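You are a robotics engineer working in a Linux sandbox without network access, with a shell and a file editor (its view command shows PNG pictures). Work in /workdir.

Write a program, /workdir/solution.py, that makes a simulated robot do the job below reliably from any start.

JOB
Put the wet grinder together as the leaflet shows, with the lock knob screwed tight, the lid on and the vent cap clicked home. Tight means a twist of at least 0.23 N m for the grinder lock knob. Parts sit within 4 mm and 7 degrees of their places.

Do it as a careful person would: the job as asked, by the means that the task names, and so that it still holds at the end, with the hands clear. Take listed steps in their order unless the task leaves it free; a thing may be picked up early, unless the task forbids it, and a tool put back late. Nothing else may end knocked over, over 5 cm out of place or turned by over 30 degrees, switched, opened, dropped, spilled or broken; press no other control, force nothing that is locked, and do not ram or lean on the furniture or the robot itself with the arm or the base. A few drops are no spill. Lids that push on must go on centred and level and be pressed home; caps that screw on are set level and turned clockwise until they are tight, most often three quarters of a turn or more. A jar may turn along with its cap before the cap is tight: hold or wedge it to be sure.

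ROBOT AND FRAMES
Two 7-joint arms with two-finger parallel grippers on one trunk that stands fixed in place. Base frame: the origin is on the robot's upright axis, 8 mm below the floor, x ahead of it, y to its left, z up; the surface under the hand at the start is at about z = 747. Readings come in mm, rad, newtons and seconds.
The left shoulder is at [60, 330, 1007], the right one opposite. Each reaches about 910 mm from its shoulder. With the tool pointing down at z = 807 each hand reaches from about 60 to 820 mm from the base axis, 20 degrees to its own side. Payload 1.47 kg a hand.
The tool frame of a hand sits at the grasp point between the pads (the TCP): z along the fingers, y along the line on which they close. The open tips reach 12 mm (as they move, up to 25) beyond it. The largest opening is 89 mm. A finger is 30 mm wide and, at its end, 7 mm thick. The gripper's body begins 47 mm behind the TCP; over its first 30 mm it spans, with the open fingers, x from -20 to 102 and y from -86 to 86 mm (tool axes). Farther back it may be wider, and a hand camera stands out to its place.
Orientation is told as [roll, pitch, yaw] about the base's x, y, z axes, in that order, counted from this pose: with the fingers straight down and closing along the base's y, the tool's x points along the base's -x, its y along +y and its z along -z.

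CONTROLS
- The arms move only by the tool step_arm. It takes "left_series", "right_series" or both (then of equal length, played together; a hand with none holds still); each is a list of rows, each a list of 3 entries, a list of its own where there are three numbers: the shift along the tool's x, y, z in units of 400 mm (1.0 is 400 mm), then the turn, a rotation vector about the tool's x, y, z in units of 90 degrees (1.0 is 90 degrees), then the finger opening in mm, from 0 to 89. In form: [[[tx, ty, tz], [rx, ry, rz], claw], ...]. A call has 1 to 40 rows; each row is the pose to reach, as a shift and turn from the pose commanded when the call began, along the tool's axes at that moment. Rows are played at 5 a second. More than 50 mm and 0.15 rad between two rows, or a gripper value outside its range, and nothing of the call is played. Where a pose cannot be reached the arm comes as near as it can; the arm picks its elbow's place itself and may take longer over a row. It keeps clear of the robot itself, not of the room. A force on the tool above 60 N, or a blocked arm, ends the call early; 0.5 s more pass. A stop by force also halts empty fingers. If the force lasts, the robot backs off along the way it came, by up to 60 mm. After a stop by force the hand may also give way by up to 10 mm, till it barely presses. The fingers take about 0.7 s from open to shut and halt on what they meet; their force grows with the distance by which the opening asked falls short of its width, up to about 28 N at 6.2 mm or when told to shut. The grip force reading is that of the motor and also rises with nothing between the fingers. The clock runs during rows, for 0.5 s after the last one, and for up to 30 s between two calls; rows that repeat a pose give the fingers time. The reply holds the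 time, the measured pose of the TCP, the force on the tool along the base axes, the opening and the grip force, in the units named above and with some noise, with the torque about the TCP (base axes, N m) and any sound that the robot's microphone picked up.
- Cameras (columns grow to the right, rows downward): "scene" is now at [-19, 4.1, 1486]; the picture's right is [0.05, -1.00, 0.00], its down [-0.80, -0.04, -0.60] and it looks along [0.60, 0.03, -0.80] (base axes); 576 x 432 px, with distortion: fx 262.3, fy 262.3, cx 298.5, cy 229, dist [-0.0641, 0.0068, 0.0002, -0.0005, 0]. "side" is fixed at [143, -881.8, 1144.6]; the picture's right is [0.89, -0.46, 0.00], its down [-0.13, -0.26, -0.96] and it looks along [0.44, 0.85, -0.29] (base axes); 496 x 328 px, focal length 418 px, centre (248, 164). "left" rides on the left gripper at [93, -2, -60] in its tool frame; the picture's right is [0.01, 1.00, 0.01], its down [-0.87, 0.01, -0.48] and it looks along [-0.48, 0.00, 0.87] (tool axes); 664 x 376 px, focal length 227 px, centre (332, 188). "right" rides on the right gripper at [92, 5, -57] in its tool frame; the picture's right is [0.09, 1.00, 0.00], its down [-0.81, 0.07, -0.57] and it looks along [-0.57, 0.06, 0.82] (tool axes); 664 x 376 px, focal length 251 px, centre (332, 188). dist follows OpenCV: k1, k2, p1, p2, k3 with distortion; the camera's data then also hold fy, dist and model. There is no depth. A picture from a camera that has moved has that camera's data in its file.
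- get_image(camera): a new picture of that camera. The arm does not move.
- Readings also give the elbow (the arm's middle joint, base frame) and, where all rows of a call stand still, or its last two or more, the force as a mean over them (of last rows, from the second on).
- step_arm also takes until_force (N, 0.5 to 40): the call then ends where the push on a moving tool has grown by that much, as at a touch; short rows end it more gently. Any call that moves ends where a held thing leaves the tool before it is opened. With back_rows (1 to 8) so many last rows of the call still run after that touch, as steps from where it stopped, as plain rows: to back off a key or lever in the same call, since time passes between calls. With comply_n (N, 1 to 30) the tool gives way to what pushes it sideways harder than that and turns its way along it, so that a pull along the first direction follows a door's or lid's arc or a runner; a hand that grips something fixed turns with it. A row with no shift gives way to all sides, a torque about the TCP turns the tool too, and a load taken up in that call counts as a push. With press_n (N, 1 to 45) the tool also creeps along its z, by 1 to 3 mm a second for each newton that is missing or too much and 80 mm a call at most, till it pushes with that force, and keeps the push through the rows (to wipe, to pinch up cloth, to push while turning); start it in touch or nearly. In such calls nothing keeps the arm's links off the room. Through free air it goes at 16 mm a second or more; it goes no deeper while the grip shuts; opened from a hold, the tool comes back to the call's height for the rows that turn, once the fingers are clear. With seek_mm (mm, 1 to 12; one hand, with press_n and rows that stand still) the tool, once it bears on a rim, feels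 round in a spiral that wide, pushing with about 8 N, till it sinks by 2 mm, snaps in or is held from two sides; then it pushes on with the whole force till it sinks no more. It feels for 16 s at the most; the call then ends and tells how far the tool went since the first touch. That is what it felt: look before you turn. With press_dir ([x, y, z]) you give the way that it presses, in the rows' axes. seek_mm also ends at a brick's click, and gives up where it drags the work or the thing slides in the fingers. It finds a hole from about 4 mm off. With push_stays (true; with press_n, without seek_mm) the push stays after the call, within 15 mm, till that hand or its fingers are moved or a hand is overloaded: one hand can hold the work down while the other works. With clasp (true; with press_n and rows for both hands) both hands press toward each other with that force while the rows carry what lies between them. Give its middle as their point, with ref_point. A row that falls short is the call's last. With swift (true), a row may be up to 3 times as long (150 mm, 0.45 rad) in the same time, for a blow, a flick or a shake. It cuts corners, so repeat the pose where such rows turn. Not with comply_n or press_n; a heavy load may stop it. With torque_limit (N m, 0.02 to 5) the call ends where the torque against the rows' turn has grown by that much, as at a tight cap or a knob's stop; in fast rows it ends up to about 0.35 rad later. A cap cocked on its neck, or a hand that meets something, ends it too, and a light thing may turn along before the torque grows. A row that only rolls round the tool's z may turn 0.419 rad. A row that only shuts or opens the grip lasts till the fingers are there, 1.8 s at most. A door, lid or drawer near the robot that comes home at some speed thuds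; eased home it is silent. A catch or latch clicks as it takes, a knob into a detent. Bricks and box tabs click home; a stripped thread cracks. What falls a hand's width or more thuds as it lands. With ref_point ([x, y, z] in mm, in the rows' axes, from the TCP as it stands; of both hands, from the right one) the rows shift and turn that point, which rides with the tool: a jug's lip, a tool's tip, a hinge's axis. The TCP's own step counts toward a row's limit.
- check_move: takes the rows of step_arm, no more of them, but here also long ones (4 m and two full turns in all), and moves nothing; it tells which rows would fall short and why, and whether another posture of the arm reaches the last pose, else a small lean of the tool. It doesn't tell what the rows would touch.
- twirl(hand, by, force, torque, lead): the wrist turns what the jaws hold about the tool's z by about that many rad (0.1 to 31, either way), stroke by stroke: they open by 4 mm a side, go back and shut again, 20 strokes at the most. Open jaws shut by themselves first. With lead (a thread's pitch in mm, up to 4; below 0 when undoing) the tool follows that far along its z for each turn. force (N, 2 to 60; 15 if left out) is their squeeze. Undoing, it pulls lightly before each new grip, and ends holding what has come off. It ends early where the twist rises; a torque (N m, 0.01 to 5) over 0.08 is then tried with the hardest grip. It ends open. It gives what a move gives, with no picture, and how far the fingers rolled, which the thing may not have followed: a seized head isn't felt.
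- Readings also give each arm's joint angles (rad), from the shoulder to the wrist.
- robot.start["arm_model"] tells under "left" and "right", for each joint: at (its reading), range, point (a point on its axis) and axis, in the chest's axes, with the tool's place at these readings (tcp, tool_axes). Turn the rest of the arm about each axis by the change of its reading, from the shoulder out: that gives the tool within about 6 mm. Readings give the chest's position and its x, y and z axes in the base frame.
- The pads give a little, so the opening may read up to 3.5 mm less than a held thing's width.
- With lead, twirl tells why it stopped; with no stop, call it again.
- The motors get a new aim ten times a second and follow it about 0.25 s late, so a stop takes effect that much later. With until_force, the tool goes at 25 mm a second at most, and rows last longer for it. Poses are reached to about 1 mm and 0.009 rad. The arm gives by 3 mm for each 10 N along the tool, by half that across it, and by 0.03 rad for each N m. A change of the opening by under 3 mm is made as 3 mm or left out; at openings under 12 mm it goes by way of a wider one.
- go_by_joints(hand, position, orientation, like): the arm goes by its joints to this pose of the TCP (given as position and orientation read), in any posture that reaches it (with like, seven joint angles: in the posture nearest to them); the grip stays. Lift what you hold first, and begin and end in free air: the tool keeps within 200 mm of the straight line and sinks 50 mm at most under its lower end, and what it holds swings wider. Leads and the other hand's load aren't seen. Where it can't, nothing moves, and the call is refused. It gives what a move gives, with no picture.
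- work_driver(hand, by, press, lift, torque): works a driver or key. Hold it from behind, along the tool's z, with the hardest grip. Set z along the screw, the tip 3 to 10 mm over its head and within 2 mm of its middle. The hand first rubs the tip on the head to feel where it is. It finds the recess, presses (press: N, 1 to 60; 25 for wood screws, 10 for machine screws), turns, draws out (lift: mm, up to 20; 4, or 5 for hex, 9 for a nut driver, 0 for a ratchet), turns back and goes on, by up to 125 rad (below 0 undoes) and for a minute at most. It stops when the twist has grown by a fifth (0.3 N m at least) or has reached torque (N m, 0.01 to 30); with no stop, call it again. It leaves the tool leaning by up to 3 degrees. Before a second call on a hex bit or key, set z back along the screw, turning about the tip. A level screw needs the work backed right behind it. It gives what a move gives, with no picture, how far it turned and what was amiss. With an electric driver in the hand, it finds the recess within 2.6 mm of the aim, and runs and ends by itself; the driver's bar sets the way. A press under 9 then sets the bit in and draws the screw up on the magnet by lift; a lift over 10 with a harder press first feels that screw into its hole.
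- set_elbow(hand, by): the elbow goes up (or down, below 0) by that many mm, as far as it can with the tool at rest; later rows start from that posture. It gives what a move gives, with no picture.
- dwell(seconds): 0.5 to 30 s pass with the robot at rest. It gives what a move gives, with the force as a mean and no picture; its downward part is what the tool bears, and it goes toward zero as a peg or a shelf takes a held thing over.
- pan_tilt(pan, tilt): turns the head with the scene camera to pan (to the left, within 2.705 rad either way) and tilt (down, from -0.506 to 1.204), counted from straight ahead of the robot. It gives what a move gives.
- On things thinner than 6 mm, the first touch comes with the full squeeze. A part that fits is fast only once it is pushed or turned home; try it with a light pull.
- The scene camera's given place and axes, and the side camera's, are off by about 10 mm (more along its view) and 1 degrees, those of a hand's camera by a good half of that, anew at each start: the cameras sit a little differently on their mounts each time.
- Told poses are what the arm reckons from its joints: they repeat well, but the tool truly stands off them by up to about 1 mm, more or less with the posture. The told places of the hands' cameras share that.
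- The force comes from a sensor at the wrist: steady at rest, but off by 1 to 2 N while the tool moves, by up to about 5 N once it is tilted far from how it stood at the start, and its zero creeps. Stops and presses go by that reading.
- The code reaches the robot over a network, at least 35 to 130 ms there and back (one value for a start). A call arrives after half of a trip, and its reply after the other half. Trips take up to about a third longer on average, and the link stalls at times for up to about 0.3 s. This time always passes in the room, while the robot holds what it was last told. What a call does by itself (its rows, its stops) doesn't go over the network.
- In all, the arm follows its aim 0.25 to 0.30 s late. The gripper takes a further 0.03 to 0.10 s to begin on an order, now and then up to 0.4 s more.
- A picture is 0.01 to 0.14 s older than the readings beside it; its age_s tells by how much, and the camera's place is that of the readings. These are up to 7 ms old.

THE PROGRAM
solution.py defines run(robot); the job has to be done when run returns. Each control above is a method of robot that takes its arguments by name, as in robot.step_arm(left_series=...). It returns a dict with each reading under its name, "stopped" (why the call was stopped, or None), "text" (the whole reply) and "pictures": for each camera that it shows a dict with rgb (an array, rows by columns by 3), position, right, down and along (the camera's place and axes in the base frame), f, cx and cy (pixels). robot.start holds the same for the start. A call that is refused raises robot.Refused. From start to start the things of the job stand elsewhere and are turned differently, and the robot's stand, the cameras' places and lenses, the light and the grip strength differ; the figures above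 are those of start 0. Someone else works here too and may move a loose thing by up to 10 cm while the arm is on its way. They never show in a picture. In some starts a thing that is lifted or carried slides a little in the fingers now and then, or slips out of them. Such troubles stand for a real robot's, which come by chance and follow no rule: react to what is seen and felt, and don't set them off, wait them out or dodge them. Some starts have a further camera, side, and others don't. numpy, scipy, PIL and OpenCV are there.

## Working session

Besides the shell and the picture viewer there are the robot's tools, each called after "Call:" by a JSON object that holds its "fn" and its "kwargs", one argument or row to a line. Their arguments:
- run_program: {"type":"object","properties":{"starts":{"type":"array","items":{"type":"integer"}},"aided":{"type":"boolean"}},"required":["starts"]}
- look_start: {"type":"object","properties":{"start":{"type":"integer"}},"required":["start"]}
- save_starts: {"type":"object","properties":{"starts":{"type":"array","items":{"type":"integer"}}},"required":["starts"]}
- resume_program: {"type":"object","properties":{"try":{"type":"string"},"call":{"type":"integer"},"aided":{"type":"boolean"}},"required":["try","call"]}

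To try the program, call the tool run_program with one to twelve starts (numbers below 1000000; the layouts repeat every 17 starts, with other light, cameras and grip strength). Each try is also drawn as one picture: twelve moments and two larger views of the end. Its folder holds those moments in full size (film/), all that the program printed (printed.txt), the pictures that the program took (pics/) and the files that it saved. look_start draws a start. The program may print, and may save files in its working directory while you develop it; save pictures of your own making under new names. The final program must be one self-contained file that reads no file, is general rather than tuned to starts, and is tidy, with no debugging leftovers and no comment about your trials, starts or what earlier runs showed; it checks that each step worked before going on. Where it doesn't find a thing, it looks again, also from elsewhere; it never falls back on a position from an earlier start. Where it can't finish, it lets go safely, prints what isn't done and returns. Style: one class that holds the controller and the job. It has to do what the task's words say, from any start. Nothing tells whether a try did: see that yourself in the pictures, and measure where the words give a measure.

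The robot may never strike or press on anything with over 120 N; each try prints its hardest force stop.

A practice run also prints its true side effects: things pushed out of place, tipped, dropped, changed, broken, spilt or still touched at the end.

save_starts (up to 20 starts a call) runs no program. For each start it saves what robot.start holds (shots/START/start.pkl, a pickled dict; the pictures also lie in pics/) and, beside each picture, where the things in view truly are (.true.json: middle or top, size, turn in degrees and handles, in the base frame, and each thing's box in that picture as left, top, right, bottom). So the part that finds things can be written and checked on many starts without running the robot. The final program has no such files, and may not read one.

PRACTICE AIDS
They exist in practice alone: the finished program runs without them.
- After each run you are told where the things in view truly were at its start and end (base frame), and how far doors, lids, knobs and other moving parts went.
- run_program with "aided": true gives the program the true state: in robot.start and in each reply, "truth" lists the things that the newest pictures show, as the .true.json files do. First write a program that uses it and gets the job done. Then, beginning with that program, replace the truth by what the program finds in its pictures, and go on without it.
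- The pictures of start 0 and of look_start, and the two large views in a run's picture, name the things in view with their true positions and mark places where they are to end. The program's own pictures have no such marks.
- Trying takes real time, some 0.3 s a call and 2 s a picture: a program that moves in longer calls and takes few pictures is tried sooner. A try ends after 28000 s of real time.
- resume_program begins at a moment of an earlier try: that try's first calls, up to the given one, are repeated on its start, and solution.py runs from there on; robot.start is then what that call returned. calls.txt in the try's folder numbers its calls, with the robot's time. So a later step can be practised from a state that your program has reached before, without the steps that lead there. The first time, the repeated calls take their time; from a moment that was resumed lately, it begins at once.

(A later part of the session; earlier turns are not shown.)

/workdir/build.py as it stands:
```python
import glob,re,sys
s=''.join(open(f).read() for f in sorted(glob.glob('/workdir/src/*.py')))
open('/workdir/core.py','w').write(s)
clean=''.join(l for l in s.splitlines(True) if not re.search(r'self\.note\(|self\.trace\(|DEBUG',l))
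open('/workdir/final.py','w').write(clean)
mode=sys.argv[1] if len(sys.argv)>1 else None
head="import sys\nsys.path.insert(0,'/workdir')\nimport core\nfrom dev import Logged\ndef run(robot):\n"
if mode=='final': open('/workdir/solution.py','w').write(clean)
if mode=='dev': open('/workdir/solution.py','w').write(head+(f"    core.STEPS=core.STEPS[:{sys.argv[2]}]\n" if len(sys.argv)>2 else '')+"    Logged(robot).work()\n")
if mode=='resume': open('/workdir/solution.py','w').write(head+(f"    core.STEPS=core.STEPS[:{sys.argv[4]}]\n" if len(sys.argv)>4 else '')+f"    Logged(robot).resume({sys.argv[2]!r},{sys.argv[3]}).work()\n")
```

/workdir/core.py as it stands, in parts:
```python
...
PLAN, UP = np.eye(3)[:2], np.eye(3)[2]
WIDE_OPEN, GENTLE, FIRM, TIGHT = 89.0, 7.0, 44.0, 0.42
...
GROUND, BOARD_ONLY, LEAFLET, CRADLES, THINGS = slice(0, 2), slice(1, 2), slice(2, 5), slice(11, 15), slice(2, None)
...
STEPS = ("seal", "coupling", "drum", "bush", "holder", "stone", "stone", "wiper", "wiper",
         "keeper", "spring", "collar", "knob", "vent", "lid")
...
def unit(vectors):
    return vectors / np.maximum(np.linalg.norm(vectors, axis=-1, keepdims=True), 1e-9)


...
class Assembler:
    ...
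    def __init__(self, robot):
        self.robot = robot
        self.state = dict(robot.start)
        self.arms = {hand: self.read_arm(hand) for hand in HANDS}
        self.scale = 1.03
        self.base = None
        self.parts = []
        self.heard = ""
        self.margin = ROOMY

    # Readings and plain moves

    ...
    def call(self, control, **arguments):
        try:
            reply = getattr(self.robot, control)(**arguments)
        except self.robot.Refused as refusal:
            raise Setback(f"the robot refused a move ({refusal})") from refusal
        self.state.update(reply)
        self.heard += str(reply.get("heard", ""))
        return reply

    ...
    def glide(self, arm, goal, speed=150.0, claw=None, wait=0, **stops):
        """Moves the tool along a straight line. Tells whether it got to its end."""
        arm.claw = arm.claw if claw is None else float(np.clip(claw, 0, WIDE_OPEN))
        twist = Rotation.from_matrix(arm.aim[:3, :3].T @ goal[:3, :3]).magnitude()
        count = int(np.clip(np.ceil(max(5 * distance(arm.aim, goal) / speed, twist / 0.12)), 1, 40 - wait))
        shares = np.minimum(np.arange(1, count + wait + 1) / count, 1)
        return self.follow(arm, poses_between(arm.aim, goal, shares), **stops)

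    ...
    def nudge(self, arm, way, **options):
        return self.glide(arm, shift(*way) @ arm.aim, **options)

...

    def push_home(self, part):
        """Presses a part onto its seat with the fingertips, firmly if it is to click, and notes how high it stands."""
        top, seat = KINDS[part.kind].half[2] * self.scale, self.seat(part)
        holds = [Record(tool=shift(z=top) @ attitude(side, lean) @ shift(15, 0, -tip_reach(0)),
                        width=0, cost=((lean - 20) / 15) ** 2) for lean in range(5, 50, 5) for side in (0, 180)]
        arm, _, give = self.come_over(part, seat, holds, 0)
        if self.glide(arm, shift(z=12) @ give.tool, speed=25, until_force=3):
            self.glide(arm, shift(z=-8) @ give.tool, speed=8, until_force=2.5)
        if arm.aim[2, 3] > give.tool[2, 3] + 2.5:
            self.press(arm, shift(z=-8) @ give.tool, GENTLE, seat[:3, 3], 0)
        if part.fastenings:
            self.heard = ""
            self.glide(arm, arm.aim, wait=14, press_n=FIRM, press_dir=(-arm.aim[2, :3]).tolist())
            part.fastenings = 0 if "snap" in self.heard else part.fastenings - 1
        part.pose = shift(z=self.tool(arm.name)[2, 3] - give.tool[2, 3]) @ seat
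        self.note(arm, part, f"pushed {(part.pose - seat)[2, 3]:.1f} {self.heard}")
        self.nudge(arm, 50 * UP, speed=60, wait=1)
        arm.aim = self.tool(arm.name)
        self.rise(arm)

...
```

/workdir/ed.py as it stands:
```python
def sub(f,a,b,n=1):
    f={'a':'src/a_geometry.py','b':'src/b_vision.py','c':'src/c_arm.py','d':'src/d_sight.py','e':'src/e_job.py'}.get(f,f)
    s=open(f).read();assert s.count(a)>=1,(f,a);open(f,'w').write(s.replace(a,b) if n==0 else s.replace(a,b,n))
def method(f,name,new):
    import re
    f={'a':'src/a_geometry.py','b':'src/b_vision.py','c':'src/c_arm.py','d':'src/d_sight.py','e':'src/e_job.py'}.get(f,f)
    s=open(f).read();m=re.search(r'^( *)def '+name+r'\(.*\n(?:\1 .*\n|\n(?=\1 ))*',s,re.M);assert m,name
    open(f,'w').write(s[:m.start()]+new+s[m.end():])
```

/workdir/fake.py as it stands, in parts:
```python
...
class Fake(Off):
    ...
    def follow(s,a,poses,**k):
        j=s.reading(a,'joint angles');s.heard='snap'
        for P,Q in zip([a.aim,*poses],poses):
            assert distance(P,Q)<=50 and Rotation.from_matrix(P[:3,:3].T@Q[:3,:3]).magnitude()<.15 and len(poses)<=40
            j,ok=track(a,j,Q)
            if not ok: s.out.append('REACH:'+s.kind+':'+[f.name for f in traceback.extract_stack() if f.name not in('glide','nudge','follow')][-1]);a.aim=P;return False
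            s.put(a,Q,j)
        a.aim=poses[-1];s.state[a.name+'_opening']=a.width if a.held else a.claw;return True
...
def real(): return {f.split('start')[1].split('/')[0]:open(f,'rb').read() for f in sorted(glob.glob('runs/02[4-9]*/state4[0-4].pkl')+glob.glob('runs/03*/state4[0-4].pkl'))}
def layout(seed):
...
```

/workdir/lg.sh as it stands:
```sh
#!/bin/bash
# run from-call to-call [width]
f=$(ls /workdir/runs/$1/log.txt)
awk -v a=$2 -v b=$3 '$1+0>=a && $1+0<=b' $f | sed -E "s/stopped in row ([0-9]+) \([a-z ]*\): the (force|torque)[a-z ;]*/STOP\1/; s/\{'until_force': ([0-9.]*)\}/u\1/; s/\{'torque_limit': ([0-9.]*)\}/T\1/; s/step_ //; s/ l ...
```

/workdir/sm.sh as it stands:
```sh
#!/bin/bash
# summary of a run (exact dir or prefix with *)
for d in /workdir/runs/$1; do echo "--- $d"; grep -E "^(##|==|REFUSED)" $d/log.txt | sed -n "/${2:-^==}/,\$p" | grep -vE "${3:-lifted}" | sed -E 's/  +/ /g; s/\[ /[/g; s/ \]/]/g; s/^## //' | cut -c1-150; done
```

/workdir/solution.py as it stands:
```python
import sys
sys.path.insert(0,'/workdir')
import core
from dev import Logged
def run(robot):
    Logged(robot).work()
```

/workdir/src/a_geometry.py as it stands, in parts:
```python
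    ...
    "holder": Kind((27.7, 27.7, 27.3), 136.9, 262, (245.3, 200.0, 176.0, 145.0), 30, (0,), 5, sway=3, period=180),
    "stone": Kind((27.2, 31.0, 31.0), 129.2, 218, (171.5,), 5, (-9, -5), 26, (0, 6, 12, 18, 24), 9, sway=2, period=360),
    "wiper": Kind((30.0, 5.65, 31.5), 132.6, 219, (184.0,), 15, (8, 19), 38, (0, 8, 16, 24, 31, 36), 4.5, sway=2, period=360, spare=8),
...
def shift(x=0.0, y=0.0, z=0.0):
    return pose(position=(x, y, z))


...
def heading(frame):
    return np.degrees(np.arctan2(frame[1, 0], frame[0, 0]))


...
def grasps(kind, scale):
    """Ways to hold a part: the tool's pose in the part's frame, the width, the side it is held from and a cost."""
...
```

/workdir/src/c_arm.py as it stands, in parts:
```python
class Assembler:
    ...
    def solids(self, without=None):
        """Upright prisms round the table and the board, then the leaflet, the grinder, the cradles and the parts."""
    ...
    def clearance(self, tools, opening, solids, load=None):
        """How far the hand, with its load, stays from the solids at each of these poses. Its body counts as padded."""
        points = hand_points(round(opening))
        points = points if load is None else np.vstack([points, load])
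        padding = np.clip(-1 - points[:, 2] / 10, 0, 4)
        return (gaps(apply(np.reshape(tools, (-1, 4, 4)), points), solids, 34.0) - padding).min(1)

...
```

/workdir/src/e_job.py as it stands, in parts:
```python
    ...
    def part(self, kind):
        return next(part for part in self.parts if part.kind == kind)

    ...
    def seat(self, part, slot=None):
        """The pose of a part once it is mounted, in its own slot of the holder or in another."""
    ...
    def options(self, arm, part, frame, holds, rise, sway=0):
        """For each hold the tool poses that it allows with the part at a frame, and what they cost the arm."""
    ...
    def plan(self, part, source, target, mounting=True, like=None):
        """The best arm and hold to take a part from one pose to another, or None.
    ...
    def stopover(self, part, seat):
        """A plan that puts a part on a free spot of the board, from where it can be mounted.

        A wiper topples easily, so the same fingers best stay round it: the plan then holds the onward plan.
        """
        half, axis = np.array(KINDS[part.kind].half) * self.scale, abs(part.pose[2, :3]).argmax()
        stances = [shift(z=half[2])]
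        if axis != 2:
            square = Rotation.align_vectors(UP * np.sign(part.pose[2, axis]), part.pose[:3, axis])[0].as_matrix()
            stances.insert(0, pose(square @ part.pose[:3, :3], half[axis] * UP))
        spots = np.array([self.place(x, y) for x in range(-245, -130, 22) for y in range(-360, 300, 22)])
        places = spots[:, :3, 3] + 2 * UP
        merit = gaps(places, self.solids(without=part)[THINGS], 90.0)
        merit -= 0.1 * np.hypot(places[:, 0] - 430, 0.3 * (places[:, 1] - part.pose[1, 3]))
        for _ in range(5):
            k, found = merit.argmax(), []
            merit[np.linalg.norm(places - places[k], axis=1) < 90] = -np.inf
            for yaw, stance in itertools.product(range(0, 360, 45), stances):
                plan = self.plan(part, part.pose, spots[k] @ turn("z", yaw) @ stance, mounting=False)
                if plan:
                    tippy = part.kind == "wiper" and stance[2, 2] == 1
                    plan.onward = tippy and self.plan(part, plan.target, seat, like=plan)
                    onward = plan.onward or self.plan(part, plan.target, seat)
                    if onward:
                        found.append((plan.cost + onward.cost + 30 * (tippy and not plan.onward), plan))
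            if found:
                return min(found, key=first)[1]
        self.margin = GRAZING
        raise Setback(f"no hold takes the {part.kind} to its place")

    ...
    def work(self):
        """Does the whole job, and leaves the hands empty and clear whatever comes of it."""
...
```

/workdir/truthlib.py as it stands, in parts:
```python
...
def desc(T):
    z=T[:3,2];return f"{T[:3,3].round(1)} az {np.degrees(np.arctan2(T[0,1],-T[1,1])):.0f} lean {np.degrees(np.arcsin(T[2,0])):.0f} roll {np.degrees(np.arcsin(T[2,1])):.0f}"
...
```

```bash
cd /workdir && kill -- -$(cat /tmp/bash_jobs.1000/edf7d3b88fcd/pid); cat > t42.py <<'E'
from fake import *
import faulthandler;faulthandler.dump_traceback_later(int(sys.argv[2]) if len(sys.argv)>2 else 150,exit=True)
n=sys.argv[1];A=Fake(real()[n] if n in real() else layout(int(n[1:])))
m=A.mount
def mount(k):
    t=time.time();m(k);print(k,round(time.time()-t,1),A.info,A.out,flush=True);A.info.clear()
A.mount=mount;A.work()
E
OMP_NUM_THREADS=1 python t42.py 1 2>&1 | cut -c1-150
```

```text
seal 0.9 ['seaR60'] []
coupling 1.1 ['couL40+48'] []
drum 0.9 ['druL40'] []
bush 0.8 ['busL40+28'] []
holder 0.5 ['holL40'] []
stone 48.7 ['stoR15/6+24'] []
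Timeout (0:02:30)!
Thread 0x00007f920670a780 (most recent call first):
  File "/workdir/core.py", line 268 in forward
  File "/workdir/core.py", line 286 in postures
  File "/workdir/core.py", line 896 in strain
  File "/workdir/core.py", line 1282 in options
  File "/workdir/core.py", line 1314 in plan
  File "/workdir/core.py", line 1345 in stopover
  File "/workdir/fake.py", line 50 in stopover
  File "/workdir/core.py", line 1484 in pick
  File "/workdir/core.py", line 1503 in fetch
  File "/workdir/core.py", line 1545 in put_on
  File "/workdir/core.py", line 1675 in advance
  File "/workdir/core.py", line 1694 in mount
  File "/workdir/fake.py", line 54 in mount
  File "/workdir/t42.py", line 6 in mount
  File "/workdir/core.py", line 1709 in work
  File "/workdir/t42.py", line 7 in <module>
```

```bash
cd /workdir && cat > t43.py <<'E'
from fake import *
A=Fake(real()[sys.argv[1]] if sys.argv[1] in real() else layout(int(sys.argv[1][1:])))
for k in STEPS[:5]: p=A.part(k);p.pose,p.done=A.seat(p),True
print(A.base[:3,3],heading(A.base),A.scale)
p=A.part('stone');H=grasps('stone',A.scale)
for slot in(90,-90):
  for arm in A.arms.values():
    O=A.options(arm,p,A.seat(p,slot),H,90*A.scale,2);L=[]
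    for h,o in zip(H,O):
        for k in np.flatnonzero(np.isfinite(o.costs)):
            r=A.clearance(np.array([shift(z=s) for s in(0,12,18,24,30)])@o.tools[k],h.width+6,o.solids[THINGS]);L.append((r[3],r.round(1),desc(o.tools[k]),h.side,o.costs[k].round(1)))
    print(slot,arm.name,len(L));[print('  ',*x[1:]) for x in sorted(L,key=first)[-2:]]
E
OMP_NUM_THREADS=1 python t43.py 1
```

```text
[751.36 -18.66 749.81] -3.3526595159568706 1.0456210920950797
90 left 993
   [-5.6 -3.6 -0.5  1.2  3.1] [749.4  24.9 898.7] az -93 lean 0 roll -18 0 0.5
   [-4.7 -4.7 -1.6  1.6  2.4] [750.7  24.8 894.7] az -93 lean 0 roll -18 0 0.4
90 right 823
   [-4.7 -0.9  0.8  1.9  7.4] [748.8  30.8 901.8] az 87 lean 14 roll 18 180 0.3
   [-5.6 -3.3  1.1  1.9  4.1] [750.1  30.8 897.8] az 87 lean 14 roll 18 180 0.3
-90 left 787
   [-4.9 -3.6 -2.8  0.3  0.3] [742.3 -75.1 902.5] az -93 lean 19 roll -18 180 1.2
   [-7.2 -4.7 -3.3  0.8  2.3] [741.  -66.6 901.8] az -93 lean 18 roll -24 180 0.1
-90 right 1084
   [-3.4 -1.6  0.1  5.8  6.1] [746.6 -67.5 902.5] az 87 lean 15 roll 6 0 1.5
   [-3.8 -2.7  0.1  6.1  7.8] [748.5 -68.2 904.5] az 87 lean 35 roll 0 0 0.6
```

```bash
cd /workdir && cat > e1.py <<'E'
from ed import *
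sub('a','26, (0, 6, 12, 18, 24), 9,','32, (0, 6, 12, 18, 24, 30), 11,')
sub('e','''        for _ in range(5):
            k, found = merit.argmax(), []''','''        for _ in range(5 if self.plan(part, shift(z=150) @ seat, seat) else 0):
            k, found = merit.argmax(), []''')
E
python e1.py && python build.py && export OMP_NUM_THREADS=1 && timeout 500 python fake.py real 1 2 3 5 6 7 2>&1 | cut -c1-260
```

```text
1 [751. -19.] ok [] 0 seaR60 couL40+48 druL40 busL40+28 holL40 stoR5/12+30 stoR14/18+30 wipR15 PIVOT wipR35+31 keeR30 sprR25 colR25 knoR28 stroke45 venR15 lidR30
2 [614.  72.] ok [] 0 seaL60 couL45+36 druL40 busR40+21 holL40 stoL0 stoL0 wipR20 wipL10 keeR30 sprR25 colR25 knoL25 stroke135 venR10 lidR30
3 [654.  46.] ok [] 0 seaL55+70 seaL60 couR45+36 druL40 busR45+36 holR40 stoL0 stoL0 wipL10 wipR15 keeR30 sprR28 colR25 knoR28 stroke90 venR10 lidR30
7 [ 608. -127.] ok [] 0 seaL60 couL45+48 druL40 busL40+28 holL40 stoR0 stoR0 wipR10 wipR15 keeR30 sprR28 colR26 knoR28 stroke135 venR15 lidR30
5 [691.   8.] ok [] 0 seaL60 couL45+36 druL40 busL40+21 holL40 stoL5 stoR0/6+6 wipR15 PIVOT wipL-20+31 keeR30 sprR28 colR25 knoR25 stroke90 venR15 lidR30
6 [608.  50.] ok [] 0 seaL60 couL45+36 druL40 busL40+21 holL40 stoR0 stoL0 wipR10 wipL5 keeR30 sprR28 colR10 knoR28 stroke135 venR15 lidR30
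6 of 6
```

```bash
cd /workdir && python build.py dev && sed -i 's/    Logged(robot).work()/    core.STEPS=("vent",);Logged(robot).work()/' solution.py && cat solution.py | tail -2
```

```text
def run(robot):
    core.STEPS=("vent",);Logged(robot).work()
```

Call:
{"fn": "run_program", "kwargs": {
  "starts": [2,9],
  "aided": true
}}

```text
start 2: the program ran to its end; ended at 147 s after 81 calls; force stops 0; side effects: none; picture: runs/027_start2/film.png
truly, at the start (base frame, mm): blue shaft seal middle [444.0, 394.0, 752.0], turned 59.0 degrees; black drive coupling middle [335.0, 175.0, 754.0], turned 63.0 degrees; steel grinder drum middle [623.0, 357.0, 792.0], turned -165.0 degrees; red thrust bush middle [301.0, 280.0, 740.0], turned -51.0 degrees; white stone holder middle [443.0, 318.0, 773.0], turned 145.0 degrees; roller stone middle [449.0, 158.0, 777.0], turned 4.0 degrees; blue batter wiper middle [467.0, -22.0, 778.0], turned -176.0 degrees; roller stone middle [455.0, 68.0, 777.0], turned -176.0 degrees; blue batter wiper middle [454.0, -49.0, 777.0], turned -178.0 degrees; yellow keeper disc middle [453.0, -290.0, 751.0], turned 123.0 degrees; pressure spring middle [634.0, -192.0, 756.0], turned -134.0 degrees; brass spring collar middle [359.0, -212.0, 751.0], turned 150.0 degrees; clear grinder lid middle [634.0, -366.0, 765.0], turned -123.0 degrees; grinder lock knob middle [346.0, -276.0, 748.0], turned 171.0 degrees; white vent cap middle [453.0, -122.0, 753.0], turned -96.0 degrees; green work board middle [537.0, 29.0, 747.0], turned -86.0 degrees
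truly, at the end (base frame, mm): blue shaft seal middle [444.0, 394.0, 752.0], turned 59.0 degrees; black drive coupling middle [335.0, 175.0, 754.0], turned 63.0 degrees; steel grinder drum middle [623.0, 357.0, 792.0], turned -165.0 degrees; red thrust bush middle [301.0, 280.0, 740.0], turned -51.0 degrees; white stone holder middle [443.0, 318.0, 773.0], turned 145.0 degrees; roller stone middle [450.0, 158.0, 777.0], turned 4.0 degrees; blue batter wiper middle [467.0, -22.0, 778.0], turned -176.0 degrees; roller stone middle [455.0, 68.0, 777.0], turned -176.0 degrees; blue batter wiper middle [454.0, -49.0, 777.0], turned -178.0 degrees; yellow keeper disc middle [454.0, -290.0, 751.0], turned 123.0 degrees; pressure spring middle [635.0, -192.0, 756.0], turned -134.0 degrees; brass spring collar middle [359.0, -212.0, 751.0], turned 150.0 degrees; clear grinder lid middle [634.0, -366.0, 765.0], turned -123.0 degrees; grinder lock knob middle [346.0, -276.0, 748.0], turned 171.0 degrees; white vent cap middle [623.0, -73.0, 883.0], turned -136.0 degrees
The grinder is put together.

start 9: the program ran to its end; ended at 150 s after 82 calls; force stops 0; side effects: none; picture: runs/027_start9/film.png
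truly, at the start (base frame, mm): blue shaft seal middle [462.0, 280.0, 753.0], turned 138.0 degrees; black drive coupling middle [389.0, -335.0, 756.0], turned 59.0 degrees; steel grinder drum middle [611.0, 253.0, 795.0], turned 95.0 degrees; red thrust bush middle [312.0, 81.0, 753.0], turned 115.0 degrees; white stone holder middle [347.0, 225.0, 775.0], turned -27.0 degrees; roller stone middle [430.0, 152.0, 779.0], turned -2.0 degrees; blue batter wiper middle [420.0, -12.0, 780.0], turned -166.0 degrees; roller stone middle [426.0, 49.0, 779.0], turned 174.0 degrees; blue batter wiper middle [429.0, -82.0, 780.0], turned 178.0 degrees; yellow keeper disc middle [400.0, -146.0, 753.0], turned 117.0 degrees; pressure spring middle [333.0, -270.0, 758.0], turned 87.0 degrees; brass spring collar middle [325.0, -187.0, 753.0], turned -17.0 degrees; clear grinder lid middle [577.0, -315.0, 770.0], turned -44.0 degrees; grinder lock knob middle [324.0, -118.0, 760.0], turned 167.0 degrees; white vent cap middle [438.0, 383.0, 755.0], turned 152.0 degrees; wet grinder base middle [588.0, -1.0, 860.0], turned -92.0 degrees
truly, at the end (base frame, mm): blue shaft seal middle [462.0, 280.0, 753.0], turned 138.0 degrees; black drive coupling middle [389.0, -335.0, 756.0], turned 59.0 degrees; steel grinder drum middle [611.0, 253.0, 795.0], turned 95.0 degrees; red thrust bush middle [312.0, 81.0, 753.0], turned 115.0 degrees; white stone holder middle [347.0, 225.0, 775.0], turned -27.0 degrees; roller stone middle [430.0, 152.0, 779.0], turned -2.0 degrees; blue batter wiper middle [420.0, -12.0, 780.0], turned -166.0 degrees; roller stone middle [426.0, 49.0, 779.0], turned 174.0 degrees; blue batter wiper middle [429.0, -82.0, 780.0], turned 178.0 degrees; yellow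 keeper disc middle [400.0, -146.0, 753.0], turned 117.0 degrees; pressure spring middle [333.0, -270.0, 758.0], turned 87.0 degrees; brass spring collar middle [325.0, -187.0, 753.0], turned -17.0 degrees; clear grinder lid middle [577.0, -315.0, 770.0], turned -44.0 degrees; grinder lock knob middle [324.0, -118.0, 760.0], turned 167.0 degrees; white vent cap middle [585.0, -102.0, 888.0], turned 46.0 degrees; green checked napkin middle [547.0, -594.0, 754.0], its own corners [[655.0, -623.0, 736.0], [638.0, -522.0, 736.0], [456.0, -582.0, 736.0], [560.0, -710.0, 739.0]], 29% lying open
The grinder is put together.
```

```bash
cd /workdir && for r in 2 9; do ./lg.sh 027_start$r 62 76 190; ./sm.sh 027_start$r "hover" | cut -c1-130; done
```

```text
62 r [622.9 -73.4 913.5] az 19 10 0 F [-0.1,-0.6,0.5] [0.06,0.06,0.0] o 46.5 22.8 u3 STOP6
63 r [623. -73.8 913.6] az 18 10 -0 F [-1.4,-0.9,3.0] [0.01,0.07,0.0] o 46.5 23.0 
64 r [622.1 -74.1 909.8] az 18 10 -0 F [-0.5,-0.4,0.4] [0.06,0.03,0.0] o 46.5 23.4 
65 r [622.1 -74.1 909.9] az 18 10 -0 F [-0.5,-0.3,0.4] [0.05,0.02,0.0] o 46.5 23.0 
66 r [622.1 -74.1 909.9] az 18 10 -0 F [-0.1,-0.2,0.5] [0.05,0.01,0.0] o 53.1 0.1 
67 r [621.6 -74.5 930.3] az 18 10 -0 F [-0.2,-0.3,0.1] [0.06,-0.01,0.0] o 53.1 0.0 u6 
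68 r [621.4 -74.5 939.8] az 18 10 -0 F [0.2,0.0,0.3] [0.01,0.04,-0.01] o 53.1 0.1 
69 r [628.6 -72. 942.4] az 18 20 -0 F [0.1,-0.1,0.2] [0.04,0.05,0.0] o 53.1 0.0 
70 r [628.5 -71.9 942.5] az 18 20 -0 F [0.1,-0.1,0.2] [0.04,0.04,0.0] o 0.0 21.0 
71 r [628.6 -71.8 931.8] az 18 20 -0 F [0.1,-0.3,0.5] [0.07,0.05,0.01] o 0.0 20.8 u3 
72 r [628.8 -71.6 919.8] az 18 20 -0 F [-0.2,-0.2,1.0] [0.04,0.04,0.0] o 0.0 21.3 u2.5 STOP10
73 r [628.6 -71.4 918.3] az 18 21 -0 F [-20.9,-10.2,43.7] [-0.22,0.84,0.03] o 0.0 21.9 {'press_n': 44.0} {'heard': 'snap'}
74 r [628.9 -71.5 934.5] az 18 20 -0 F [0.1,-0.5,0.2] [0.1,0.04,0.02] o 0.0 21.1 
75 r [628.5 -71.8 943.8] az 18 20 -0 F [0.1,-0.3,0.0] [0.07,0.03,0.01] o 0.0 21.0 
76 go_by r [ 541.7 -141.1 938.4] az 40 52 0 F [0.5,-0.2,0.4] [0.07,0.15,0.07] o 0.0 20.8 
--- /workdir/runs/027_start2
60 vent hover [-0.3 -145.3 160.] err [0.1 -0.4 -2.5] tilt 0 yaw -136.0
65 vent lowered True -0.5/0 r az 19 lean 10 roll 0 [-0.5 -145.8 136.8] err [-0.1 -0.8 -2.6] tilt 0 yaw -136.0
73 vent pushed -0.8 snap [-0. -145.5 136.4] err [0.4 -0.5 -0.1] tilt 0 yaw -136.0
79 p15 base base 0.45 [0.7 -0.1 -0.] t 0.0 dyaw -0.0
79 p15 seated vent 0.52 [0. -145.4 135.7] t 0.1 moved [0. 0.1 -1.5] err [1.1 -0.5 -0.7] tilt 0
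62 l [ 583.1 -102. 918. ] az -47 10 -0 F [-0.4,0.9,-0.7] [-0.1,-0.07,-0.01] o 48.0 25.2 u3 STOP4
63 l [ 583.1 -101.9 917.9] az -47 10 -0 F [-1.0,1.3,1.8] [-0.03,-0.05,0.0] o 48.0 24.7 
64 l [ 583.2 -101.2 913.6] az -47 10 0 F [-1.0,3.3,0.1] [-0.03,-0.02,-0.02] o 48.0 25.3 
65 l [ 583.1 -101. 913.6] az -47 10 0 F [0.0,1.4,-0.7] [-0.05,-0.02,-0.01] o 48.0 25.2 
66 l [ 583.1 -101. 913.6] az -47 10 0 F [-0.1,0.4,-0.8] [-0.07,-0.04,-0.01] o 54.8 0.0 
67 l [ 582.9 -100.8 933.9] az -47 10 0 F [-0.1,0.4,-0.9] [-0.07,-0.03,-0.03] o 54.8 0.0 u6 
68 l [ 583.2 -100.9 954. ] az -47 10 0 F [-0.4,0.7,-0.8] [-0.12,-0.06,-0.03] o 54.8 0.0 
69 l [ 588.9 -106.1 947.6] az -32 20 -0 F [-0.9,0.3,-1.1] [-0.07,-0.17,0.0] o 54.8 0.0 
70 l [ 588.9 -106.3 947.9] az -33 20 0 F [-0.7,0.2,-0.9] [-0.06,-0.15,-0.01] o 0.0 22.3 
71 l [ 588.6 -106. 935.9] az -32 20 -0 F [-0.2,0.5,-0.9] [-0.09,-0.06,-0.03] o 0.0 22.5 u3 
72 l [ 589. -106.2 926.3] az -33 20 0 F [-0.6,0.5,-0.2] [-0.08,-0.1,-0.01] o 0.0 22.6 u2.5 STOP9
73 l [ 589.1 -105.8 924.7] az -32 21 0 F [-18.0,16.4,43.6] [0.51,0.58,0.0] o 0.0 21.8 {'press_n': 44.0} {'heard': 'snap'}
74 l [ 588.3 -106.6 935.6] az -33 20 0 F [-0.2,0.3,-0.6] [-0.07,-0.05,-0.02] o 0.0 22.3 
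75 l [ 588.4 -105.8 956. ] az -32 20 0 F [-0.4,0.3,-0.9] [-0.07,-0.1,-0.02] o 0.0 22.6 
76 go_by l [479.4 -85.2 943.9] az -10 52 -0 F [-1.2,-0.5,-1.1] [0.0,-0.23,0.06] o 0.0 22.5 
--- /workdir/runs/027_start9
60 vent hover [-0.1 -145.4 160.2] err [-1.1 -0.1 -1.1] tilt 0 yaw 45.0
65 vent lowered True 0.9/0 l az -47 lean 10 roll -0 [0.1 -144.4 138.1] err [0.1 -0.1 -0.7] tilt 3 yaw 45.0
73 vent pushed 0.7 snap [-0. -145.5 137.9] err [-1. -1.2 1.1] tilt 0 yaw 46.0
79 p15 base base 0.47 [0.6 -0.1 -0.] t 0.0 dyaw 0.0
79 p15 seated vent 0.35 [0. -145.3 136.9] t 0.1 moved [0. 0.2 -0.3] err [-0.3 -1.2 0.] tilt 0
```

```bash
cd /workdir && cat > e1.py <<'E'
from ed import *
sub('e','''            self.heard = ""
            self.glide(arm, arm.aim, wait=14, press_n=FIRM, press_dir=(-arm.aim[2, :3]).tolist())
            part.fastenings = 0 if "snap" in self.heard else part.fastenings - 1
''','''            part.fastenings = 0 if self.click(arm, 0.6 * FIRM) or self.click(arm, FIRM) else part.fastenings - 1
''')
sub('e','''    def push_home(self, part):''','''    def click(self, arm, force):
        """Pushes down, aiming toward the shoulder because the arm gives outward. Tells whether something snapped in."""
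        way = unit(0.22 * unit((arm.points[0] - arm.aim[:3, 3]) * (1, 1, 0)) - UP)
        self.glide(arm, arm.aim, wait=11, press_n=force, press_dir=(way @ arm.aim[:3, :3]).tolist())
        return "snap" in self.state["text"]

    def push_home(self, part):''')
sub('e','self.nudge(arm, 50 * UP, speed=60, wait=1)','self.nudge(arm, (15 + 45 * (part.kind == "vent")) * UP, speed=60, wait=1)')
sub('c','''        self.heard += str(reply.get("heard", ""))
''','')
sub('c','''        self.heard = ""
''','')
sub('c','''        self.state.update(reply)
''','''        self.state.update({"heard": "", **reply})
''')
sub('e','"snap" in self.state["text"]','"snap" in self.state["heard"]')
sub('e',' {self.heard}")',' {part.fastenings}")')
sub('fake.py',"s.heard='snap'\n","s.state['heard']='snap'\n")
E
python e1.py && echo "[]" > noscrew.txt && python build.py dev && grep -n "heard" core.py | cut -c1-120; OMP_NUM_THREADS=1 timeout 300 python fake.py real 2 6 2>&1 | cut -c1-60
```

```text
785:        self.state.update({"heard": "", **reply})
1585:        return "snap" in self.state["heard"]
2 [614.  72.] ok [] 0 seaL60 couL45+36 druL40 busR40+21 holL
6 [608.  50.] ok [] 0 seaL60 couL45+36 druL40 busL40+21 holL
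2 of 2
```

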